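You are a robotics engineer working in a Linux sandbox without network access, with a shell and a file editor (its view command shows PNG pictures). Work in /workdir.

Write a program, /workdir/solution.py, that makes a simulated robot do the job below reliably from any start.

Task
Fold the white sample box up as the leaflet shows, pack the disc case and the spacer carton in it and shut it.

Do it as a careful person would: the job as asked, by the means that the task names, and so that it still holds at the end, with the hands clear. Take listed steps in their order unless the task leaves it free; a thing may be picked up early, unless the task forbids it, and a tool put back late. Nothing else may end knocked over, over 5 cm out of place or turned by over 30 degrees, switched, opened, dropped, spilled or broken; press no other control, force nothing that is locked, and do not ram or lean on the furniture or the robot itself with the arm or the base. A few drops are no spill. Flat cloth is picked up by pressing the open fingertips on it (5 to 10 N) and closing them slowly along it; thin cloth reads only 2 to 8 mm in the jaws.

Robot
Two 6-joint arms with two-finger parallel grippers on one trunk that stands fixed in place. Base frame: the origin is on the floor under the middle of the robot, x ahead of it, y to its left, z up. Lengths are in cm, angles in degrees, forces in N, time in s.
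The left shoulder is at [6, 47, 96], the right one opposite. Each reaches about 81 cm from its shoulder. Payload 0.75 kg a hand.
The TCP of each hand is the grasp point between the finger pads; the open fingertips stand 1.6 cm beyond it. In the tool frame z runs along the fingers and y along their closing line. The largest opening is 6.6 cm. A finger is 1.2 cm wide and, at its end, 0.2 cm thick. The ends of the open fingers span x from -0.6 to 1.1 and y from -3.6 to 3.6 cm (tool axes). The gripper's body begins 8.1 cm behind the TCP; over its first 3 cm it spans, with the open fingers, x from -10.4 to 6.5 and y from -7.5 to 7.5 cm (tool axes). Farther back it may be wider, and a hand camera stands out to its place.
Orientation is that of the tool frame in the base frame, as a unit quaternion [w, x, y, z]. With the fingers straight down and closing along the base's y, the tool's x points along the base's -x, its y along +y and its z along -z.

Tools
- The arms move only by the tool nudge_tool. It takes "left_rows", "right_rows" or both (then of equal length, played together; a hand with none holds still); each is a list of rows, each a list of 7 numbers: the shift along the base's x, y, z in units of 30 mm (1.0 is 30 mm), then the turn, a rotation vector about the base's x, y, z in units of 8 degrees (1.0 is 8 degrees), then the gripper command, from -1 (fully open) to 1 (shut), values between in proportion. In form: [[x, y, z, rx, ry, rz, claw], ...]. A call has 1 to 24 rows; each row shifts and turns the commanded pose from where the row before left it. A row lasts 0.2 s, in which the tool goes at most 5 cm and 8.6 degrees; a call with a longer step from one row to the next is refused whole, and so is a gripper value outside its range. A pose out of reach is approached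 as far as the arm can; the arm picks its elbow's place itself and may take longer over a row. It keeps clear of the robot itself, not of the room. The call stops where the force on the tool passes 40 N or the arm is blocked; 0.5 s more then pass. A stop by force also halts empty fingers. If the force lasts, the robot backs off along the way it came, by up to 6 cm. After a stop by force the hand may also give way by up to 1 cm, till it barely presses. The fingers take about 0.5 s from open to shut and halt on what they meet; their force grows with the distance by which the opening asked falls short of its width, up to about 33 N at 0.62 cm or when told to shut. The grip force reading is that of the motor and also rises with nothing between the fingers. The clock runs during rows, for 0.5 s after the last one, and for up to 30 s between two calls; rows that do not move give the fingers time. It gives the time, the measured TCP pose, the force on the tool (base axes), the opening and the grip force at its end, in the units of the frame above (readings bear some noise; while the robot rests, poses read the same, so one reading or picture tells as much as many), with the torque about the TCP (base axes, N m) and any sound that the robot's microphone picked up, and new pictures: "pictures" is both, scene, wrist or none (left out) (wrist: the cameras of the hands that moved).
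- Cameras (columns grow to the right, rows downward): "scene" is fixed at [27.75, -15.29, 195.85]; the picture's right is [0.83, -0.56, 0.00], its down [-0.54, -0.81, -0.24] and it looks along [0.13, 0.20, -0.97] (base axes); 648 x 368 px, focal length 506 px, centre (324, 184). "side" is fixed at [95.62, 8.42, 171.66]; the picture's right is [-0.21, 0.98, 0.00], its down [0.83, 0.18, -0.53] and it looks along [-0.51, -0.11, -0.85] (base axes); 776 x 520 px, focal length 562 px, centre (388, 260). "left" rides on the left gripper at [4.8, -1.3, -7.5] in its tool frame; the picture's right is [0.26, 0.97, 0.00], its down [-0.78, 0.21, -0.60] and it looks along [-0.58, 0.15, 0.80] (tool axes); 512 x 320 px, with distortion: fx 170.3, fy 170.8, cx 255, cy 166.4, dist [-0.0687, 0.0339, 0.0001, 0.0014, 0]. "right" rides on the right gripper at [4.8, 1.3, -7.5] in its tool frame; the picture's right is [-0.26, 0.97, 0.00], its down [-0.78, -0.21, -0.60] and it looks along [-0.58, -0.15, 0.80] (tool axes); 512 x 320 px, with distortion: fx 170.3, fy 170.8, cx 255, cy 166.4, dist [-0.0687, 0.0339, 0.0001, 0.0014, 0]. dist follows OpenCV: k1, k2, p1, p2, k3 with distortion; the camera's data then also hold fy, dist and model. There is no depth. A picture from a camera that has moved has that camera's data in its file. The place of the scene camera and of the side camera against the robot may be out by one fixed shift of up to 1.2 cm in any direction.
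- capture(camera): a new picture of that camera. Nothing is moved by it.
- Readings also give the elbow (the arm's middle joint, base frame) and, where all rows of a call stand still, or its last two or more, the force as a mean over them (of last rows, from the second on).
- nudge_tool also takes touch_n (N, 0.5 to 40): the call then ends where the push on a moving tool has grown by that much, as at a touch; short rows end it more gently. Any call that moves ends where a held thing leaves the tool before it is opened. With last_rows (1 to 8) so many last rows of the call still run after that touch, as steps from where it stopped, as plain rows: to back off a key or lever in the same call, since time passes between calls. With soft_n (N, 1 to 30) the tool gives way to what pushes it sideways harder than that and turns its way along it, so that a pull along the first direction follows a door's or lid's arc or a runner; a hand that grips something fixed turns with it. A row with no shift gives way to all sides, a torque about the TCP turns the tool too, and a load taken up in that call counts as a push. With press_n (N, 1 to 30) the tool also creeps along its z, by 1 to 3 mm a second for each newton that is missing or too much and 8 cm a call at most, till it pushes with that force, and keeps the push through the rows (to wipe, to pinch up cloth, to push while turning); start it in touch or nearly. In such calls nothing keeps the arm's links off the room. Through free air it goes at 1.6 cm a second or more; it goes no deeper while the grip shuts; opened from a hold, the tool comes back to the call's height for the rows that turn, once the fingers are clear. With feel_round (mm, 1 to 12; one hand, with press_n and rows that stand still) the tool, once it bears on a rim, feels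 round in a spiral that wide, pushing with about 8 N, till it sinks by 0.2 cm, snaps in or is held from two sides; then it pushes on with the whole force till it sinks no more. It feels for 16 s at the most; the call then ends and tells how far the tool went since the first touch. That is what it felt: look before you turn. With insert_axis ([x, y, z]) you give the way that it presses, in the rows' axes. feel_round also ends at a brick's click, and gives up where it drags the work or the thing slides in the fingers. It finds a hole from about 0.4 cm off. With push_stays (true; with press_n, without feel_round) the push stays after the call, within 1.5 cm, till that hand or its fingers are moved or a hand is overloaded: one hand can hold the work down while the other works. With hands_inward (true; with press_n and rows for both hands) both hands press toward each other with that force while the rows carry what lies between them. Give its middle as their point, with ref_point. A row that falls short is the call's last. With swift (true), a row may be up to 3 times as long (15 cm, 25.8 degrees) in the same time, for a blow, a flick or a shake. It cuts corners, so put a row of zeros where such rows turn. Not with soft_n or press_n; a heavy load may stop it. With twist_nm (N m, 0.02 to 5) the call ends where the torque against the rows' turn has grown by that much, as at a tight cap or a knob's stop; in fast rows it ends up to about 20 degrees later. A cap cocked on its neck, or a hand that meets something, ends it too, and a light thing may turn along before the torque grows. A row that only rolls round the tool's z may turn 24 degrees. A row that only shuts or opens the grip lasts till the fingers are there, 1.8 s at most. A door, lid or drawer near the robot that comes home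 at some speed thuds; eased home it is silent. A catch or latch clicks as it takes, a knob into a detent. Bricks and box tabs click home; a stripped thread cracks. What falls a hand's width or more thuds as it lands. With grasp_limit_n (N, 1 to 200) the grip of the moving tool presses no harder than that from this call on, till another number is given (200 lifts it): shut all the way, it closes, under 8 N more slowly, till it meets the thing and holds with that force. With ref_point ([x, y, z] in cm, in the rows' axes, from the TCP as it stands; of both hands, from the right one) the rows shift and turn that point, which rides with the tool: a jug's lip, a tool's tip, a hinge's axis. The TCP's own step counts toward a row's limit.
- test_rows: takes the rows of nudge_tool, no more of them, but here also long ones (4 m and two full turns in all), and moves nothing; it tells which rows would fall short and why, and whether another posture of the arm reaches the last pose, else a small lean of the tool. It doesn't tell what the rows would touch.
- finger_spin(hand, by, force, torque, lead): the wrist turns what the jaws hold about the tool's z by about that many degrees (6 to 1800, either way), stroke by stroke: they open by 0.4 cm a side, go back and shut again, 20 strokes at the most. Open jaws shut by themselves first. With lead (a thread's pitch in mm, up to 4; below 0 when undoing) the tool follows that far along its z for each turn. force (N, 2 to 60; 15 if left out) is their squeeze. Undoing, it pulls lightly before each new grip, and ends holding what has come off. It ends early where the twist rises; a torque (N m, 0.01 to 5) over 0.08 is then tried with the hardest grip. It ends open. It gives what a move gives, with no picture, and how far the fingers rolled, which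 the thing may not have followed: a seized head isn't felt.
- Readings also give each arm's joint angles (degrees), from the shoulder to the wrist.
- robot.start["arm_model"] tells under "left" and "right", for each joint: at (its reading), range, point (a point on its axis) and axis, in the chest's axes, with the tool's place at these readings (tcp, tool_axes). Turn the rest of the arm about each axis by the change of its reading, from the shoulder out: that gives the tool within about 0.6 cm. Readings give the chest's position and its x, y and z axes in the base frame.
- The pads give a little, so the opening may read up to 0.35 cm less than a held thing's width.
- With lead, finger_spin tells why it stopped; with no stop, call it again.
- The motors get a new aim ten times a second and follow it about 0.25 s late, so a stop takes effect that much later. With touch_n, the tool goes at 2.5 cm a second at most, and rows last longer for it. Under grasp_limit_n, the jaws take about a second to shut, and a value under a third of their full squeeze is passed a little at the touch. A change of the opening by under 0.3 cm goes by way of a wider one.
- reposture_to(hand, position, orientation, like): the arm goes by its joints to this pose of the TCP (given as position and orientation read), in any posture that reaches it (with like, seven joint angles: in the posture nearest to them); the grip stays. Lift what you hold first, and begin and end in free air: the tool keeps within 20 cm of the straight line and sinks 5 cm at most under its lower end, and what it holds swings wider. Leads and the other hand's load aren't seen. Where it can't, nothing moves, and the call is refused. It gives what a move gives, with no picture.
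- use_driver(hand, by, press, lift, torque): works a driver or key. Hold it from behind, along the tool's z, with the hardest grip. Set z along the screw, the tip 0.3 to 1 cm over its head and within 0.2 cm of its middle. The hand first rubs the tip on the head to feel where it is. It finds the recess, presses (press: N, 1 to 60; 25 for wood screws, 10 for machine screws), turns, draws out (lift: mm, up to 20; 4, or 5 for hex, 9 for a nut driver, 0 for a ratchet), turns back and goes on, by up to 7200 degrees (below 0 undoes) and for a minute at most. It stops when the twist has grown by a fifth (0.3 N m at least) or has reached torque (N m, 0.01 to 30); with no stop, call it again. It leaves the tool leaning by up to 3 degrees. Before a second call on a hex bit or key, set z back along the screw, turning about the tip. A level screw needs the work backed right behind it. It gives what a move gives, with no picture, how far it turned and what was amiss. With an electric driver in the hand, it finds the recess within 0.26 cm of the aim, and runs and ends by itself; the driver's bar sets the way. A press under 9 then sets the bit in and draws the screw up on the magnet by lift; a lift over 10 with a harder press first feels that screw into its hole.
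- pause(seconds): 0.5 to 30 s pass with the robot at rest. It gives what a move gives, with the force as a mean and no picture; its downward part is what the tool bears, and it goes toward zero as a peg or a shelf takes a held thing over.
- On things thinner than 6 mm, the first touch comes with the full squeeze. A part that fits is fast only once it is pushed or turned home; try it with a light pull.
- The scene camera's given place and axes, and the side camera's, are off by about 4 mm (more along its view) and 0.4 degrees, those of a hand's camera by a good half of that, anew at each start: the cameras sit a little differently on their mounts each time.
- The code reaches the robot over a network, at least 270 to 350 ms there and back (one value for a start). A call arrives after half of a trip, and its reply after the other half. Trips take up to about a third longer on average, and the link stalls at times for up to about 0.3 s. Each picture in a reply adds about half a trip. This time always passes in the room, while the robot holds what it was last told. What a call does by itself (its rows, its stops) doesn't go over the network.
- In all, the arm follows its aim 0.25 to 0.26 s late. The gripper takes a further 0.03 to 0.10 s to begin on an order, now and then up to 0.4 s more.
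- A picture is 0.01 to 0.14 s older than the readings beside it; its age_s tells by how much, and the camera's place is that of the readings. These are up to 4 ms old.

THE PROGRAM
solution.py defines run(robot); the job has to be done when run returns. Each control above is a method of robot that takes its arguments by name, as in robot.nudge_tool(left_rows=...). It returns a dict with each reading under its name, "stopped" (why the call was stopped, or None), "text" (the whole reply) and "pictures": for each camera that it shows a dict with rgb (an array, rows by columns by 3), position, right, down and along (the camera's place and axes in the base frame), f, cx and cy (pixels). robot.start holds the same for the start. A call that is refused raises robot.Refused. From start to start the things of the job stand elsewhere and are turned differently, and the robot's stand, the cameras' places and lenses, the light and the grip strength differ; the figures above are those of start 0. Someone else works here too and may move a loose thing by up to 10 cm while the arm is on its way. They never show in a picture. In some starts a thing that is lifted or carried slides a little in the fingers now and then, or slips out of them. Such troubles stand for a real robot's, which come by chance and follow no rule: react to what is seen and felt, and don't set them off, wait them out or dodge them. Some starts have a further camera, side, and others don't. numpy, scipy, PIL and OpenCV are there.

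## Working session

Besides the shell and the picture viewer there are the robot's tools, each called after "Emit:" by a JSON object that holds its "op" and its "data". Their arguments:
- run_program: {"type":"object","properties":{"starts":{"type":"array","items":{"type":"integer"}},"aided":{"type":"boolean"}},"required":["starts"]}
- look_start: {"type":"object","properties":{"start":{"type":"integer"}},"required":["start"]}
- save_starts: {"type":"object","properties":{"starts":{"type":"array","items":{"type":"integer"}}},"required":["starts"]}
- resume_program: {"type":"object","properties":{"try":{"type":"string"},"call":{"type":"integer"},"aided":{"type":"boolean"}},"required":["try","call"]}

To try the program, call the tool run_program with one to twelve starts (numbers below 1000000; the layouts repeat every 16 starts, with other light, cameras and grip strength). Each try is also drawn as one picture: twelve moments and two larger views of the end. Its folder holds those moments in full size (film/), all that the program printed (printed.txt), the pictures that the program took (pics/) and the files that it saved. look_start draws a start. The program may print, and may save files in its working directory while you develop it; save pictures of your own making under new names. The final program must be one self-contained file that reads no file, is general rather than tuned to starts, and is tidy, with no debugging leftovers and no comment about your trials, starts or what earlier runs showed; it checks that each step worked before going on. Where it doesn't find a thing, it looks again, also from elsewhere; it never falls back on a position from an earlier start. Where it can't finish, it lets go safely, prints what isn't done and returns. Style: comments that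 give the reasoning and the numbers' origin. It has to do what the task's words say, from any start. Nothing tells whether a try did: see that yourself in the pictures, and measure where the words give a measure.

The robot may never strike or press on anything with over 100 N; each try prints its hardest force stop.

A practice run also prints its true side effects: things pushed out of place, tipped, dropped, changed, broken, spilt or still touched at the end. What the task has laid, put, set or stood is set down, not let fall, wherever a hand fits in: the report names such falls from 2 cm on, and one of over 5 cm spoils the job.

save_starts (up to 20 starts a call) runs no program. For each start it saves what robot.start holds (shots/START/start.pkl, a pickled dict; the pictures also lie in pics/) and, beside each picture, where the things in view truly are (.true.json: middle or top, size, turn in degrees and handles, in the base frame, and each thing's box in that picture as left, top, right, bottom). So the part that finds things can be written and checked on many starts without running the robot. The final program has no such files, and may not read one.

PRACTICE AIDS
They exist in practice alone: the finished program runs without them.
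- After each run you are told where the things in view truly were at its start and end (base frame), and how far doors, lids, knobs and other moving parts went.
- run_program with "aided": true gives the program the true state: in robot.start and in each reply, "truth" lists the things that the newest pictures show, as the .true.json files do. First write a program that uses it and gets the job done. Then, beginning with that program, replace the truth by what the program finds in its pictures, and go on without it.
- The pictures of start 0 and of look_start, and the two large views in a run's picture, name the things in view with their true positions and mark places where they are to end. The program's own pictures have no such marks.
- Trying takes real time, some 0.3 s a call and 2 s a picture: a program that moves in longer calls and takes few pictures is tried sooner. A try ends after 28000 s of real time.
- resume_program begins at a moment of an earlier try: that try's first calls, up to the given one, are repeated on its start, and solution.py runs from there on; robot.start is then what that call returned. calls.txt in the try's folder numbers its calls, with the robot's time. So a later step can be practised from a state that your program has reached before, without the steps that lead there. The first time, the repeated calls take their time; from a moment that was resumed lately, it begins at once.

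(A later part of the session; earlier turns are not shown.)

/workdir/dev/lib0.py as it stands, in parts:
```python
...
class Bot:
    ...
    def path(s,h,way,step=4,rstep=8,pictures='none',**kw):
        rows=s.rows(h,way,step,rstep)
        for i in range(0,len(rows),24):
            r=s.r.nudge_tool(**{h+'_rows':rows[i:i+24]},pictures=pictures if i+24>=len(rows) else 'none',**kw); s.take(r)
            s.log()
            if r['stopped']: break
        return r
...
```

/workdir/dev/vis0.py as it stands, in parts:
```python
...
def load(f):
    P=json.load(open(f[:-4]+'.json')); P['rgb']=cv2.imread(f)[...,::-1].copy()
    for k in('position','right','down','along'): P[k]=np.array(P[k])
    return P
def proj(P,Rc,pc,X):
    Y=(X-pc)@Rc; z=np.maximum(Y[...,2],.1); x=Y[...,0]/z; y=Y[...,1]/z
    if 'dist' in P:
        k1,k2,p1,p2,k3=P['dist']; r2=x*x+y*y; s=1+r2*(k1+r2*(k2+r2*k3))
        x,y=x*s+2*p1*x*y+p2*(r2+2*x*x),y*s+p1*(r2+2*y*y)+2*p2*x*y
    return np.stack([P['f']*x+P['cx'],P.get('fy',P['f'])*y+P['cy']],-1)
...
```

View /workdir/dev/a.png

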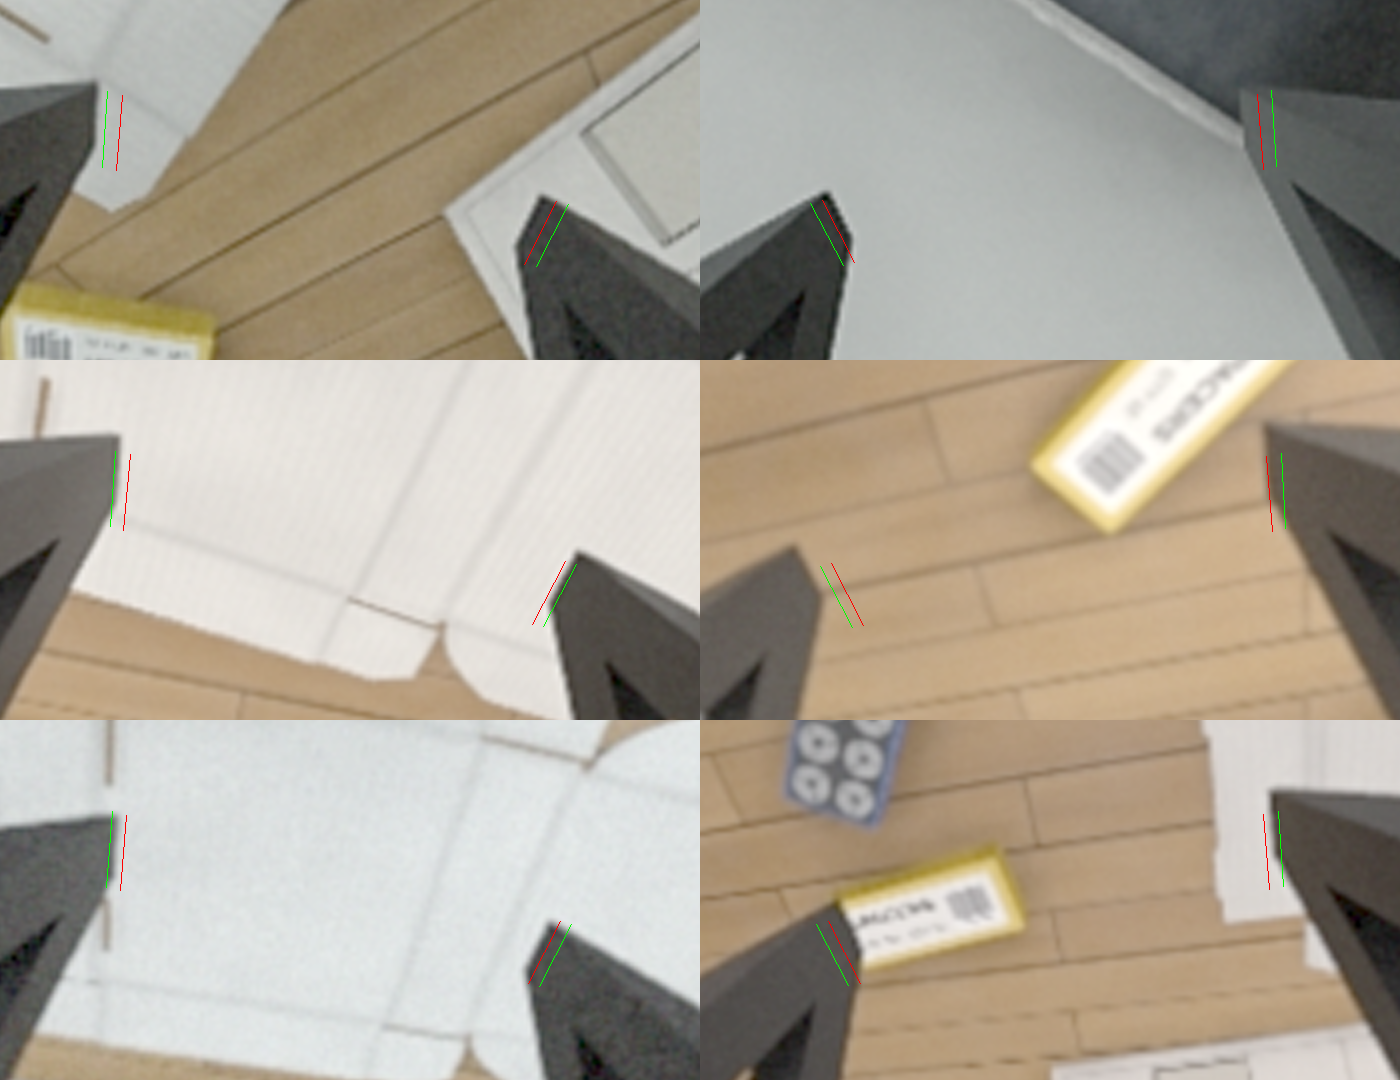

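```bash
cd /workdir; ls; ls dev runs; cat dev/lib0.py; cat dev/kin.py; cat dev/vis0.py
```

```text
dev
pics
runs
shots
solution.py
start0
dev:
a.png
b.png
ba.py
e.py
err.pkl
fit.py
fit2.py
fit3.py
fit4.py
geom.py
kin.py
last.sh
lib0.py
m0.png
m1.png
m2.png
mont.py
rect.py
tips.py
vis0.py

runs:
002_start7
003_start9
004_start9
005_start9
006_start12
006_start9
007_start12
008_start13
import numpy as np, cv2, time, pickle
from scipy.spatial.transform import Rotation as Rot
np.set_printoptions(precision=2,suppress=True,linewidth=200)
def q2R(q): return Rot.from_quat([q[1],q[2],q[3],q[0]]).as_matrix()
def R2q(R):
    q=Rot.from_matrix(R).as_quat(); return [float(q[3]),float(q[0]),float(q[1]),float(q[2])]
def unit(v): v=np.array(v,float); return v/np.linalg.norm(v)
def rot(axis,deg): return Rot.from_rotvec(unit(axis)*np.radians(deg)).as_matrix()
def rv(R): return np.degrees(Rot.from_matrix(R).as_rotvec())
def frame(z,y):
    z=unit(z); y=np.array(y,float); y=unit(y-z*(y@z)); return np.array([np.cross(y,z),y,z]).T
DOWN=frame([0,0,-1],[0,1,0])
class Bot:
    def __init__(s,robot):
        s.r=robot; s.last=robot.start
        s.p={h:np.array(s.last[h+'_position']) for h in('left','right')}
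        s.R={h:(DOWN if s.last['t']<.01 else q2R(s.last[h+'_orientation'])) for h in('left','right')}
        s.g={h:-1. for h in('left','right')}
        s.T={}; s.L=[]
        s.take(s.last)
    def take(s,r):
        s.last=r
        for t in r.get('truth') or []: s.T[t['name'].replace('white sample box','box').replace('box ','')]=t
    def pos(s,h): return np.array(s.last[h+'_position'])
    def ori(s,h): return q2R(s.last[h+'_orientation'])
    def F(s,h): return np.array(s.last[h+'_force'])
    def sync(s,h): s.p[h]=s.pos(h); s.R[h]=s.ori(h)
    def show(s,h,tag=''):
        r=s.last
        print(tag,h,'t',r['t'],'pos',s.pos(h),'err',s.pos(h)-s.p[h],'rerr',rv(s.ori(h)@s.R[h].T),'F',s.F(h),'M',r[h+'_moment'],'op',r[h+'_opening'],r[h+'_grip_force'],'stop',r['stopped'])
    def rows(s,h,way,step=4,rstep=8):
        rows=[]
        for p,R,g in way:
            p=s.p[h] if p is None else np.array(p,float); R=s.R[h] if R is None else R; g=s.g[h] if g is None else g
            d=p-s.p[h]; w=rv(R@s.R[h].T)
            n=int(max(1,np.ceil(np.linalg.norm(d)/step-1e-6),np.ceil(np.linalg.norm(w)/rstep-1e-6)))
            rows+=[[float(x) for x in list(d/n/3)+list(w/n/8)+[g]] for _ in range(n)]
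            s.p[h],s.R[h],s.g[h]=p,R,g
        return rows
    def path(s,h,way,step=4,rstep=8,pictures='none',**kw):
        rows=s.rows(h,way,step,rstep)
        for i in range(0,len(rows),24):
            r=s.r.nudge_tool(**{h+'_rows':rows[i:i+24]},pictures=pictures if i+24>=len(rows) else 'none',**kw); s.take(r)
            s.log()
            if r['stopped']: break
        return r
    def move(s,h,p=None,R=None,g=None,**kw): return s.path(h,[(p,R,g)],**kw)
    def by(s,h,d,**kw): return s.move(h,s.p[h]+np.array(d,float),**kw)
    def cap(s,c):
        r=s.r.capture(camera=c)
        for t in r.get('truth') or []: s.T[t['name'].replace('white sample box','box').replace('box ','')]=t
        return r
    def angles(s):
        return {k:round(t['now']) for k,t in s.T.items() if 'now' in t and abs(t['now'])>0.5}
    def log(s):
        s.L.append(dict(p=dict(s.p),R=dict(s.R),r={k:v for k,v in s.last.items() if k not in('pictures',)}))
        pickle.dump((s.r.start.get('arm_model'),s.L),open('log.pkl','wb'))
    def boxframe(s):
        T=s.T; c=np.array(T['box']['centre']); c[2]=74
        if 'lid' in T and abs(T['back wall']['now'])<3 and abs(T['front wall']['now'])<3 and 0:
            d=np.array(T['lid']['centre'])-T['front wall']['centre']; y=np.degrees(np.arctan2(d[1],d[0]))-90
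        else: y=T['box']['yaw']
        s.c=c; s.B=rot([0,0,1],y)
    def W(s,*p): return s.c+s.B@np.array(p,float)
    def tip(s,h,off): return (s.pos(h)+s.ori(h)@np.array(off,float)-s.c)@s.B
    def ctip(s,h,off): return (s.p[h]+s.R[h]@np.array(off,float)-s.c)@s.B
    def go(s,h,p,off,Rb=None,g=None,**kw):
        R=s.R[h] if Rb is None else s.B@Rb
        return s.move(h,s.W(*p)-R@np.array(off,float),R,g,**kw)
    def rep(s,h,off,tag=''):
        T=s.T['box']
        print(tag,h[0],'tip',s.tip(h,off),'cmd',s.ctip(h,off),'F',s.F(h)@s.B,'op',s.last[h+'_opening'],{k:round(t['now'],1) for k,t in s.T.items() if 'now' in t and abs(t['now'])>0.7},'box',(np.array(T['centre'])-s.c)@s.B,T['yaw'],T['tilt'],(s.last['stopped'] or '')[:150])
    def repo(s,h,p,R):
        r=s.r.reposture_to(hand=h,position=[float(x) for x in p],orientation=R2q(R)); s.take(r); s.p[h]=np.array(p,float); s.R[h]=R; s.log(); return r
import numpy as np
from scipy.spatial.transform import Rotation as Rot
IDX=[0,1,3,4,5,6]
class Kin:
    def __init__(s,m):
        s.q0=np.radians(m['at'])[IDX]; s.pt=np.array(m['point'])[IDX]+[0,0,96]; s.ax=np.array(m['axis'])[IDX]; s.ax/=np.linalg.norm(s.ax,axis=1)[:,None]
        s.tcp=np.array(m['tcp'])+[0,0,96]; s.R0=np.array(m['tool_axes']).T; s.lim=np.radians(m['range'])[IDX]
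    def fk(s,q):
        R=np.eye(3); t=np.zeros(3); A=[];P=[]
        for i in range(6):
            A.append(R@s.ax[i]); P.append(R@s.pt[i]+t)
            Ri=Rot.from_rotvec(s.ax[i]*(q[i]-s.q0[i])).as_matrix()
            t=t+R@(s.pt[i]-Ri@s.pt[i]); R=R@Ri
        p=R@s.tcp+t; A=np.array(A); P=np.array(P)
        return p,R@s.R0,np.vstack([np.cross(A,p-P).T,A.T])
    def ik(s,p,R,q):
        q=q.copy()
        for i in range(60):
            p1,R1,J=s.fk(q); e=np.r_[p-p1,20*Rot.from_matrix(R@R1.T).as_rotvec()]; J=J*np.array([1,1,1,20,20,20])[:,None]
            if np.linalg.norm(e)<1e-3: break
            d=np.linalg.solve(J.T@J+.5*np.eye(6),J.T@e); q=np.clip(q+d*min(1,.4/np.abs(d).max()),s.lim[:,0],s.lim[:,1])
        return q,np.linalg.norm(e)
import numpy as np, cv2, json, glob
from scipy.spatial.transform import Rotation as Rot
from scipy.ndimage import map_coordinates
def load(f):
    P=json.load(open(f[:-4]+'.json')); P['rgb']=cv2.imread(f)[...,::-1].copy()
    for k in('position','right','down','along'): P[k]=np.array(P[k])
    return P
def proj(P,Rc,pc,X):
    Y=(X-pc)@Rc; z=np.maximum(Y[...,2],.1); x=Y[...,0]/z; y=Y[...,1]/z
    if 'dist' in P:
        k1,k2,p1,p2,k3=P['dist']; r2=x*x+y*y; s=1+r2*(k1+r2*(k2+r2*k3))
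        x,y=x*s+2*p1*x*y+p2*(r2+2*x*x),y*s+p1*(r2+2*y*y)+2*p2*x*y
    return np.stack([P['f']*x+P['cx'],P.get('fy',P['f'])*y+P['cy']],-1)
HALF=[(0,-19.7),(3.2,-19.7),(3.2,-19.95),(6.8,-19.95),(6.8,-19.7),(8.75,-19.7),(8.75,-14.6),(9.15,-14.3),(9.35,-14.6),(13,-14.6),(14.05,-13.2),(14.05,-8.8),(14.25,-8.8),(14.25,8.8),(14.05,8.8),(14.05,13.2),(13,14.6),(9.35,14.6),(8.9,14.8),(10.5,15.6),(12,17.3),(12.7,19.3),(12.7,29.4),(8.7,31),(8.3,31.6),(7.1,35.8),(0,35.8)]
def samples():
    S=[];N=[]
    for sx in(1,-1):
        H=np.array(HALF)*[sx,1]
        for a,b in zip(H[:-1],H[1:]):
            L=np.linalg.norm(b-a)
            if L<1.2: continue
            n=int(L/.5); t=(b-a)/L
            for u in (np.arange(n)+.5)/n: S.append(a+(b-a)*u); N.append(np.array([t[1],-t[0]])*sx)
    return np.c_[S,np.zeros(len(S))],np.c_[N,np.zeros(len(S))]
def fit(P,c,B,S,N):
    im=P['rgb'].astype('f'); w=cv2.GaussianBlur(im[...,2],(0,0),.8); dark=cv2.dilate((im.max(2)<48).astype('u1'),np.ones((5,5)))
    R0=B.T@np.array([P['right'],P['down'],P['along']]).T; p0=(P['position']-c)@B
    x=np.zeros(6)
    def cam(x): return Rot.from_rotvec(x[3:]).as_matrix()@R0,p0+x[:3]
    for rad in(22,16,12,8,5,3,3):
        Rc,pc=cam(x); X=S+[0,0,.3]*(((pc-S)*N).sum(1)<0)[:,None]
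        u=proj(P,Rc,pc,X); t=proj(P,Rc,pc,X+.05*np.cross([0,0,1],N))-u; t/=np.linalg.norm(t,axis=1)[:,None]+1e-9; n=np.c_[t[:,1],-t[:,0]]
        n*=np.sign(((proj(P,Rc,pc,X+.05*N)-u)*n).sum(1))[:,None]
        k=np.arange(-rad,rad+.1,.5); G=u[:,None]+n[:,None]*k[:,None]
        pr=map_coordinates(w,[G[...,1],G[...,0]],order=1,cval=np.nan); dk=map_coordinates(dark,[G[...,1],G[...,0]],order=0,cval=1)
        g=-np.gradient(pr,axis=1); g[dk>0]=0; g=np.nan_to_num(g); j=g.argmax(1); ok=(g.max(1)>4)&(j>0)&(j<len(k)-1)&(((X-pc)@Rc)[:,2]>2)
        j=np.clip(j,1,len(k)-2); i=np.arange(len(j)); a,b,cc=g[i,j-1],g[i,j],g[i,j+1]; d=k[j]+.25*(a-cc)/(a-2*b+cc-1e-9)
        tg=(u+n*d[:,None])[ok]; X=X[ok]; n=n[ok]
        if ok.sum()<20: return None
        for it in range(4):
            f=lambda x:((proj(P,*cam(x),X)-tg)*n).sum(1)
            r=f(x); J=np.array([(f(x+1e-4*e)-r)/1e-4 for e in np.eye(6)]).T
            W=1/(1+(r/(rad/5))**2); pri=np.diag([1,1,1,150,150,150.])
            H=J.T@(J*W[:,None])+pri; x=x-np.linalg.solve(H,J.T@(W*r)+pri@x)
    return cam(x),(R0,p0),np.median(np.abs(r)),ok.sum(),np.sqrt(np.diag(np.linalg.inv(H)))
if __name__=='__main__':
    np.set_printoptions(precision=2,suppress=True,linewidth=200)
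    T={t['name']:t for t in json.load(open('shots/13/pics/000_scene.true.json'))['things']}
    c=np.array(T['white sample box']['centre']);c[2]=74;d=np.array(T['white sample box lid']['centre'])-np.array(T['white sample box inner wall']['centre']); B=Rot.from_rotvec([0,0,np.arctan2(d[1],d[0])-np.pi/2]).as_matrix()
    S,N=samples(); k=28
    ys,xs=np.meshgrid(np.arange(-22,38,1/k),np.arange(-16,16,1/k)); G=np.stack([xs,ys,0*xs+.3],-1); acc=0;ws=0
    for f in sorted(glob.glob('runs/008*/pics/*t.png'))[2:]:
        P=load(f); o=fit(P,c,B,S,N)
        if o is None: continue
        (Rc,pc),(R0,p0),res,n,sd=o
        dR=Rc@R0.T; ct=np.array([4.8,-1.3 if 'left' in f else 1.3,-7.5])
        s=1 if 'left' in f else -1
        camT=np.array([[0.26*s,0.97,0],[-0.78,0.21*s,-0.6],[-0.58,0.15*s,0.8]]).T; Rt=R0@np.linalg.inv(camT)
        tcp0=p0-Rt@ct; tcp1=pc-dR@Rt@ct; w=np.degrees(Rot.from_matrix(dR).as_rotvec())
        print(f[-13:],'tcp',tcp0,'d',tcp1-tcp0,'rot',w,'tool',w@Rt,'res %.2f'%res,n,sd[:3])
        if res<.45 and n>70:
            u=proj(P,Rc,pc,G).astype('f'); im=cv2.remap(P['rgb'][...,::-1],u[...,0],u[...,1],cv2.INTER_CUBIC).astype('f')
            v=G-pc; D=np.linalg.norm(v,axis=-1); good=cv2.erode((P['rgb'].max(2)>50).astype('u1'),np.ones((7,7)))
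            w=(pc[2]/D**3)**3*cv2.remap(good,u[...,0],u[...,1],cv2.INTER_NEAREST)*((v@Rc)[...,2]>.4*D)
            acc=acc+im*w[...,None]; ws=ws+w
    im=(acc/(ws[...,None]+1e-30)).clip(0,255).astype('u1').copy()
    for sx in(1,-1): cv2.polylines(im,[np.array([[(y+22)*k,(sx*x+16)*k] for x,y in HALF]).round().astype('i')],False,(0,0,255),1)
    cv2.imwrite('dev/a.png',im)
```

```bash
cd /workdir; cat dev/e.py; cat dev/last.sh; cat dev/mont.py; ls start0 start0/pics; ls shots/0 shots/0/pics
```

```text
def run(robot):
    b=Bot(robot); rng=np.random.default_rng(1); b.boxframe()
    print(b.repo('right',[38,-30,95],DOWN)['text'])
    b.repo('left',[38,30,95],DOWN)
    for h,s in(('left',1),('right',-1)):
        for k in range(12):
            p=np.array([rng.uniform(32,50),s*rng.uniform(-2,22),rng.uniform(82,90)])
            R=rot([0,1,0],rng.uniform(-30,10))@rot([1,0,0],-s*rng.uniform(10,40))@rot([0,0,1],-s*rng.uniform(0,120))@DOWN
            b.move(h,p,R,-1)
            for i in range(5):
                b.move(h,p+rng.uniform(-2.5,2.5,3),Rot.from_rotvec(rng.uniform(-.08,.08,3)).as_matrix()@R,step=1.5,pictures='wrist' if i>2 else 'none')
        b.move(h,[35,s*35,98],DOWN)
#!/bin/bash
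cd /workdir; d=$(ls -dt runs/* | head -1); echo $d; cat $d/printed.txt | cut -c1-${1:-220}; ls $d/pics | grep png | tr '\n' ' '
import sys,cv2,glob,numpy as np,os
# usage: mont.py cols scale gain files...
cols=int(sys.argv[1]); sc=float(sys.argv[2]); gam=float(sys.argv[3]); fs=sys.argv[4:]
ims=[]
for f in fs:
    im=cv2.imread(f); im=(255*(im/255.)**gam).astype(np.uint8)
    im=cv2.resize(im,None,fx=sc,fy=sc,interpolation=cv2.INTER_CUBIC if sc>1 else cv2.INTER_AREA)
    cv2.putText(im,os.path.basename(f)[:-4],(4,14),0,.5,(0,0,255),1); ims.append(im)
h=max(i.shape[0] for i in ims); w=max(i.shape[1] for i in ims)
ims=[cv2.copyMakeBorder(i,0,h-i.shape[0],0,w-i.shape[1],cv2.BORDER_CONSTANT) for i in ims]
while len(ims)%cols: ims.append(ims[0]*0)
cv2.imwrite('/workdir/dev/a.png',np.vstack([np.hstack(ims[j:j+cols]) for j in range(0,len(ims),cols)]))
start0:
pics

start0/pics:
000_left.json
000_left.png
000_right.json
000_right.png
000_scene.json
000_scene.png
000_side.json
000_side.png
shots/0:
pics
start.pkl

shots/0/pics:
000_left.json
000_left.png
000_left.true.json
000_right.json
000_right.png
000_right.true.json
000_scene.json
000_scene.png
000_scene.true.json
000_side.json
000_side.png
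000_side.true.json
```

View /workdir/start0/pics/000_side.png

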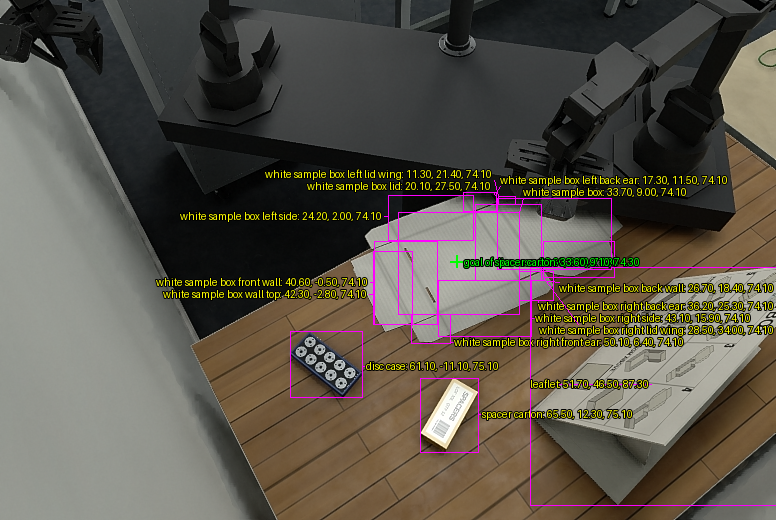

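View /workdir/start0/pics/000_scene.png

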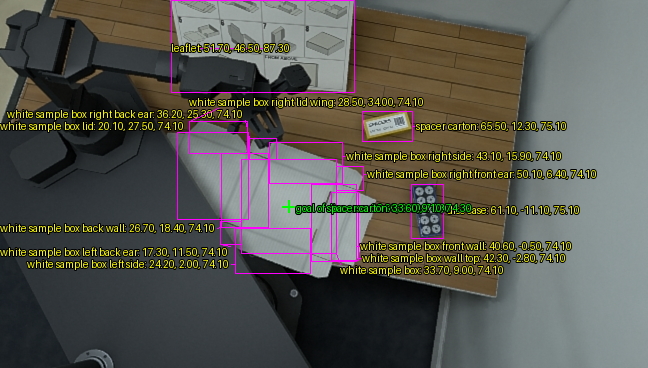

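```bash
cd /workdir; python -c "
import json
d=json.load(open('shots/13/pics/000_scene.true.json'))
for t in d['things']: print(t)
import pickle
s=pickle.load(open('shots/13/start.pkl','rb'))
print(s.keys()); print(s['arm_model']); print(s['text'])
"
```

```text
{'name': 'white sample box', 'centre': [47.1, 4.7, 74.1], 'size': [18.3, 18.3, 0.3], 'yaw': 3.0, 'tilt': 0, 'foot_top_z': [74.0, 74.3], 'box': [328, 110, 439, 219]}
{'name': 'disc case', 'centre': [39.6, -33.0, 75.1], 'size': [12.8, 5.4, 2.3], 'yaw': -32.0, 'tilt': 0, 'foot_top_z': [74.0, 76.3], 'box': [225, 225, 261, 288]}
{'name': 'white sample box inside', 'top': [47.1, 4.9, 74.3], 'size': [15.6, 14.6], 'yaw': 3.0}
{'name': 'spacer carton', 'centre': [52.2, -33.0, 75.1], 'size': [11.5, 5.0, 2.2], 'yaw': 98.0, 'tilt': 0, 'foot_top_z': [74.0, 76.2], 'box': [256, 269, 307, 327]}
{'name': 'white sample box left side', 'centre': [35.4, 4.2, 74.1], 'moves': 'turns', 'axis': [-0.05, 1.0, 0.0], 'pivot': [38.0, 4.3, 74.1], 'now': 0.0, 'shut_open': [90.0, 0.0], 'box': [312, 97, 379, 165]}
{'name': 'white sample box left back ear', 'centre': [34.9, 15.8, 74.1], 'handles': [[35.8, 18.1, 74.1]], 'moves': 'turns', 'axis': [1.0, 0.05, 0.0], 'pivot': [35.0, 13.0, 74.1], 'now': 0.0, 'shut_open': [90.0, 0.0], 'box': [364, 86, 382, 109]}
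{'name': 'white sample box left front ear', 'centre': [36.0, -7.6, 74.1], 'handles': [[37.1, -9.8, 74.1]], 'moves': 'turns', 'axis': [-1.0, -0.05, 0.0], 'pivot': [35.8, -4.6, 74.1], 'now': -0.0, 'shut_open': [90.0, 0.0], 'box': [299, 151, 328, 182]}
{'name': 'white sample box back wall', 'centre': [46.6, 16.4, 74.1], 'moves': 'turns', 'axis': [1.0, 0.05, 0.0], 'pivot': [46.7, 13.9, 74.1], 'now': -0.0, 'shut_open': [90.0, 0.0], 'box': [380, 106, 453, 160]}
{'name': 'white sample box front wall', 'centre': [47.7, -7.0, 74.1], 'moves': 'turns', 'axis': [-1.0, -0.05, 0.0], 'pivot': [47.5, -4.5, 74.1], 'now': -0.0, 'shut_open': [90.0, 0.0], 'box': [312, 166, 387, 236]}
{'name': 'white sample box inner wall', 'centre': [47.9, -12.7, 74.1], 'handles': [[48.0, -14.5, 74.1]], 'moves': 'turns', 'axis': [-1.0, -0.05, 0.0], 'pivot': [47.8, -10.2, 74.1], 'now': -0.0, 'shut_open': [90.0, 0.0], 'box': [303, 185, 370, 252]}
{'name': 'white sample box wall top', 'centre': [47.8, -9.9, 74.1], 'moves': 'turns', 'axis': [-1.0, -0.05, 0.0], 'pivot': [47.8, -9.5, 74.1], 'now': -0.0, 'shut_open': [90.0, 0.0], 'box': [312, 183, 372, 236]}
{'name': 'white sample box left lid wing', 'centre': [35.4, 27.5, 74.1], 'handles': [[33.8, 28.6, 74.1]], 'moves': 'turns', 'axis': [-0.05, 1.0, 0.0], 'pivot': [37.4, 27.2, 74.1], 'now': 0.0, 'shut_open': [90.0, 0.0], 'box': [395, 41, 440, 81]}
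{'name': 'white sample box right side', 'centre': [58.8, 5.2, 74.1], 'moves': 'turns', 'axis': [0.05, -1.0, 0.0], 'pivot': [56.3, 5.1, 74.1], 'now': 0.0, 'shut_open': [90.0, 0.0], 'box': [389, 162, 455, 233]}
{'name': 'white sample box lid', 'centre': [46.1, 27.6, 74.1], 'moves': 'turns', 'axis': [1.0, 0.05, 0.0], 'pivot': [46.5, 18.9, 74.1], 'now': 0.0, 'shut_open': [90.0, 0.0], 'box': [409, 46, 498, 143]}
{'name': 'white sample box right back ear', 'centre': [58.3, 16.9, 74.1], 'handles': [[57.8, 19.1, 74.1]], 'moves': 'turns', 'axis': [1.0, 0.05, 0.0], 'pivot': [58.5, 14.0, 74.1], 'now': 0.0, 'shut_open': [90.0, 0.0], 'box': [439, 144, 467, 175]}
{'name': 'white sample box right front ear', 'centre': [59.3, -6.5, 74.1], 'handles': [[59.0, -8.8, 74.1]], 'moves': 'turns', 'axis': [-1.0, -0.05, 0.0], 'pivot': [59.3, -3.6, 74.1], 'now': -0.0, 'shut_open': [90.0, 0.0], 'box': [372, 219, 405, 249]}
dict_keys(['stopped', 'text', 't', 'left_position', 'left_orientation', 'left_force', 'left_moment', 'left_opening', 'left_grip_force', 'left_joint angles', 'left_elbow', 'right_position', 'right_orientation', 'right_force', 'right_moment', 'right_opening', 'right_grip_force', 'right_joint angles', 'right_elbow', 'chest position', 'chest axes', 'pictures', 'arm_model'])
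{'left': {'at': [55.58, 33.61, 0.0, 51.27, 0.11, 96.13, 55.26], 'range': [[-175.0, 175.0], [-104.0, 70.0], [0.0, 0.0], [2.0, 178.0], [-175.0, 175.0], [-105.0, 126.0], [-175.0, 175.0]], 'point': [[6.0, 47.0, -4.8], [6.0, 47.0, 0.0], [6.0, 47.0, 0.0], [18.19, 29.21, 21.69], [29.45, 12.78, 23.47], [35.08, 4.56, 24.36], [34.96, 4.7, 13.89]], 'axis': [[0.0, 0.0, -1.0], [0.8249, 0.5652, 0.0], [0.0, 0.0, 0.0], [0.8249, 0.5652, 0.0], [-0.563, 0.8216, -0.0892], [0.825, 0.5651, -0.002], [0.0116, -0.0134, 0.9998]], 'slides': [False, False, False, False, False, False, False], 'tcp': [34.86, 4.83, 4.39], 'tool_axes': [[-0.9999, 0.005, 0.0108], [0.0051, 0.9999, 0.0133], [-0.0108, 0.0134, -0.9999]]}, 'right': {'at': [40.74, 7.39, 0.0, 86.69, 0.07, 86.67, 40.51], 'range': [[-175.0, 175.0], [-104.0, 70.0], [0.0, 0.0], [2.0, 178.0], [-175.0, 175.0], [-105.0, 126.0], [-175.0, 175.0]], 'point': [[6.0, -47.0, -4.81], [6.0, -47.0, 0.0], [6.0, -47.0, 0.0], [13.4, -40.63, 28.98], [28.51, -27.61, 27.56], [36.07, -21.1, 26.85], [35.96, -21.18, 16.38]], 'axis': [[0.0, 0.0, 1.0], [-0.6527, 0.7576, 0.0], [0.0, 0.0, 0.0], [-0.6527, 0.7576, 0.0], [0.7557, 0.651, -0.0711], [-0.6526, 0.7577, 0.0013], [-0.0108, -0.0076, -0.9999]], 'slides': [False, False, False, False, False, False, False], 'tcp': [35.86, -21.25, 6.88], 'tool_axes': [[-0.9999, -0.0031, 0.01], [-0.0032, 1.0, -0.0076], [-0.01, -0.0076, -0.9999]]}}
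t: 0.0
left_position: [34.87, 4.82, 100.38]
left_orientation: [-0.005, 0.003, 1.0, 0.007]
left_force: [-0.4, 0.2, -0.2]
left_moment: [-0.01, -0.04, 0.01]
left_opening: 6.6
left_grip_force: 0.0
left_joint angles: [55.6, 33.6, 0.0, 51.3, 0.1, 96.1, 55.3]
left_elbow: [18.19, 29.19, 117.69]
right_position: [35.86, -21.25, 102.88]
right_orientation: [-0.005, -0.002, 1.0, -0.003]
right_force: [-0.5, 0.7, -0.1]
right_moment: [0.03, 0.01, -0.01]
right_opening: 6.6
right_grip_force: 0.0
right_joint angles: [40.7, 7.4, 0.0, 86.7, 0.1, 86.7, 40.5]
right_elbow: [13.39, -40.6, 125.0]
chest position: [0.01, 0.02, 96.01]
chest axes: [[1.0, 0.0, 0.0], [0.0, 1.0, 0.0], [0.0, 0.0, 1.0]]
```

```bash
cd /workdir; ls runs/002_start7/pics runs/003_start9/pics pics | head -80; cat runs/002_start7/calls.txt | head -30
```

```text
pics:

runs/002_start7/pics:
000_left.json
000_left.png
000_right.json
000_right.png
000_scene.json
000_scene.png
000_side.json
000_side.png
001_left.json
001_left.png
002_left.json
002_left.png
003_left.json
003_left.png
005_left.json
005_left.png
006_left.json
006_left.png
007_left.json
007_left.png
008_left.json
008_left.png
010_left.json
010_left.png
011_left.json
011_left.png
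012_left.json
012_left.png

runs/003_start9/pics:
000_left.json
000_left.png
000_right.json
000_right.png
000_scene.json
000_scene.png
000_side.json
000_side.png
070_left.json
070_left.png
072_left.json
072_left.png
076_left.json
076_left.png
077_right.json
077_right.png
078_scene.json
078_scene.png
079_side.json
079_side.png
1 2.3 s nudge_tool
2 3.9 s nudge_tool
3 5.5 s nudge_tool
4 7.1 s nudge_tool
5 8.4 s nudge_tool
6 10.0 s nudge_tool
7 11.6 s nudge_tool
8 13.2 s nudge_tool
9 14.6 s nudge_tool
10 16.6 s nudge_tool
```

```bash
cd /workdir; python dev/mont.py 3 1.0 0.8 runs/002_start7/pics/00[1235678]_left.png runs/002_start7/pics/01[01]_left.png
```

```text
(no output)
```

View /workdir/dev/a.png

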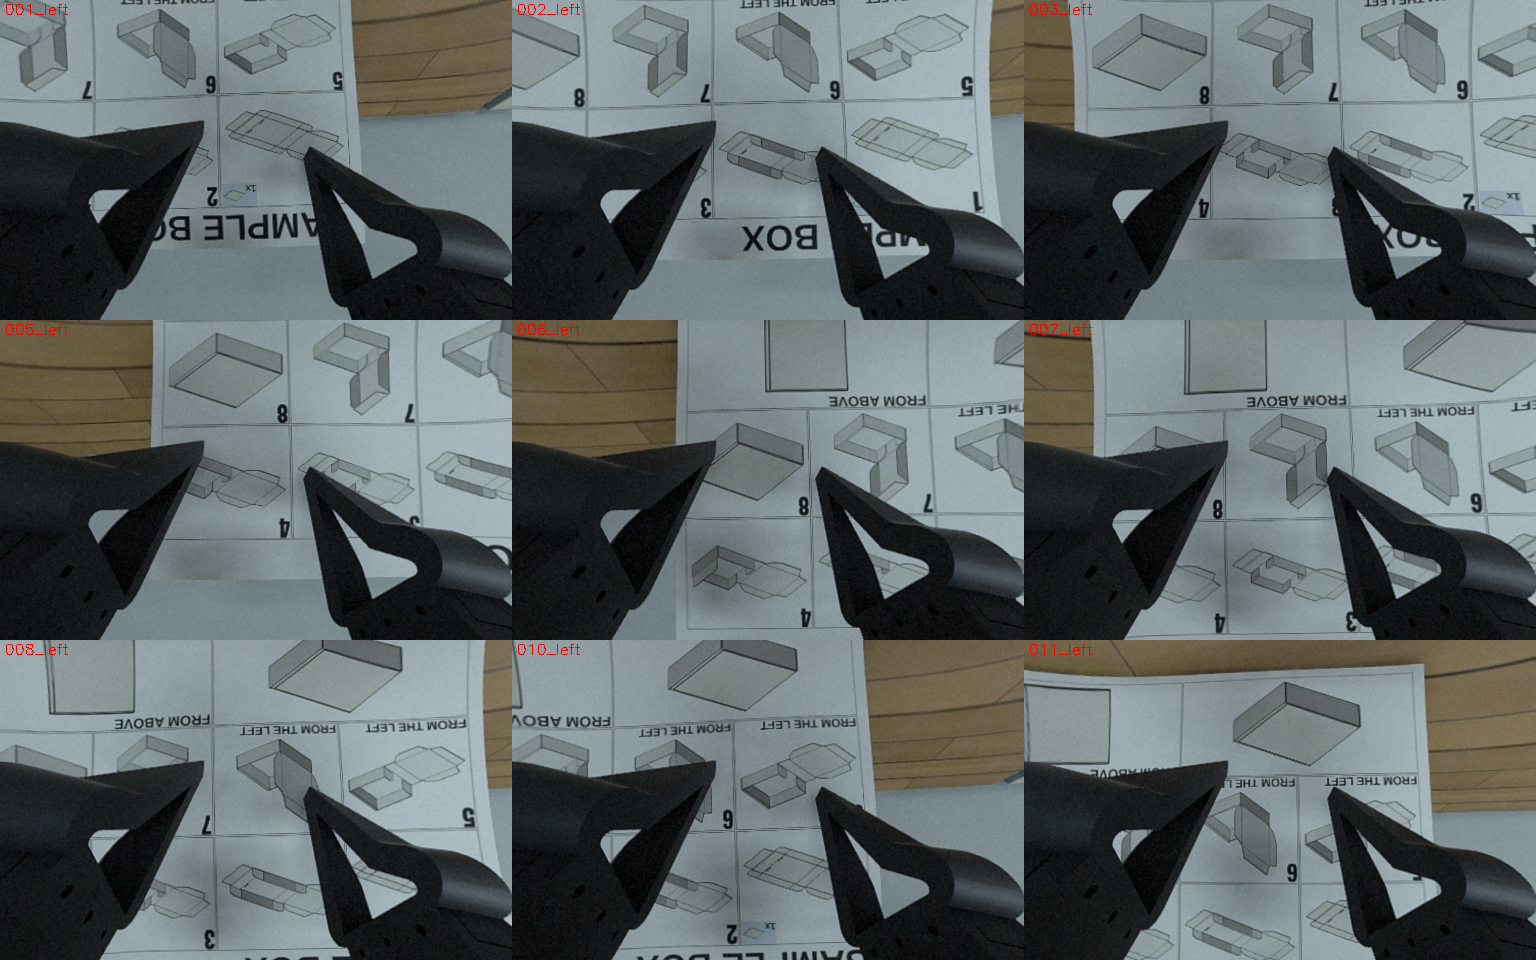

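```bash
cd /workdir; cat > dev/rect2.py <<'E'
import sys; sys.path.insert(0,'dev')
from vis0 import *
import os
k=3.6; ims=[]
xs,ys=np.meshgrid(np.arange(95,0,-1/k),np.arange(65,-55,-1/k),indexing='ij'); G=np.stack([xs,ys,0*xs+74],-1)
for s in range(16):
    out=[]
    P=load(f'shots/{s}/pics/000_scene.png'); Rc=np.array([P['right'],P['down'],P['along']]).T
    u=proj(P,Rc,P['position'],G).astype('f'); im=cv2.remap(P['rgb'][...,::-1],u[...,0],u[...,1],cv2.INTER_LINEAR)
    im=(255*(im/255.)**.7).astype('u1')
    px=lambda x,y:(int((65-y)*k),int((95-x)*k))
    for y in(47,-47): cv2.circle(im,px(6,y),int(60*k),(0,255,255),1); cv2.circle(im,px(6,y),int(72*k),(0,128,255),1)
    for x in range(20,80,10):
        for y in range(-40,50,10): cv2.circle(im,px(x,y),1,(0,0,255),-1)
    cv2.circle(im,px(40,0),4,(0,0,255),1)
    cv2.putText(im,str(s),(4,18),0,.7,(0,0,255),2); ims.append(im)
cv2.imwrite('dev/a.png',np.vstack([np.hstack(ims[j:j+4]) for j in range(0,16,4)]))
E
python dev/rect2.py
```

```text
(no output)
```

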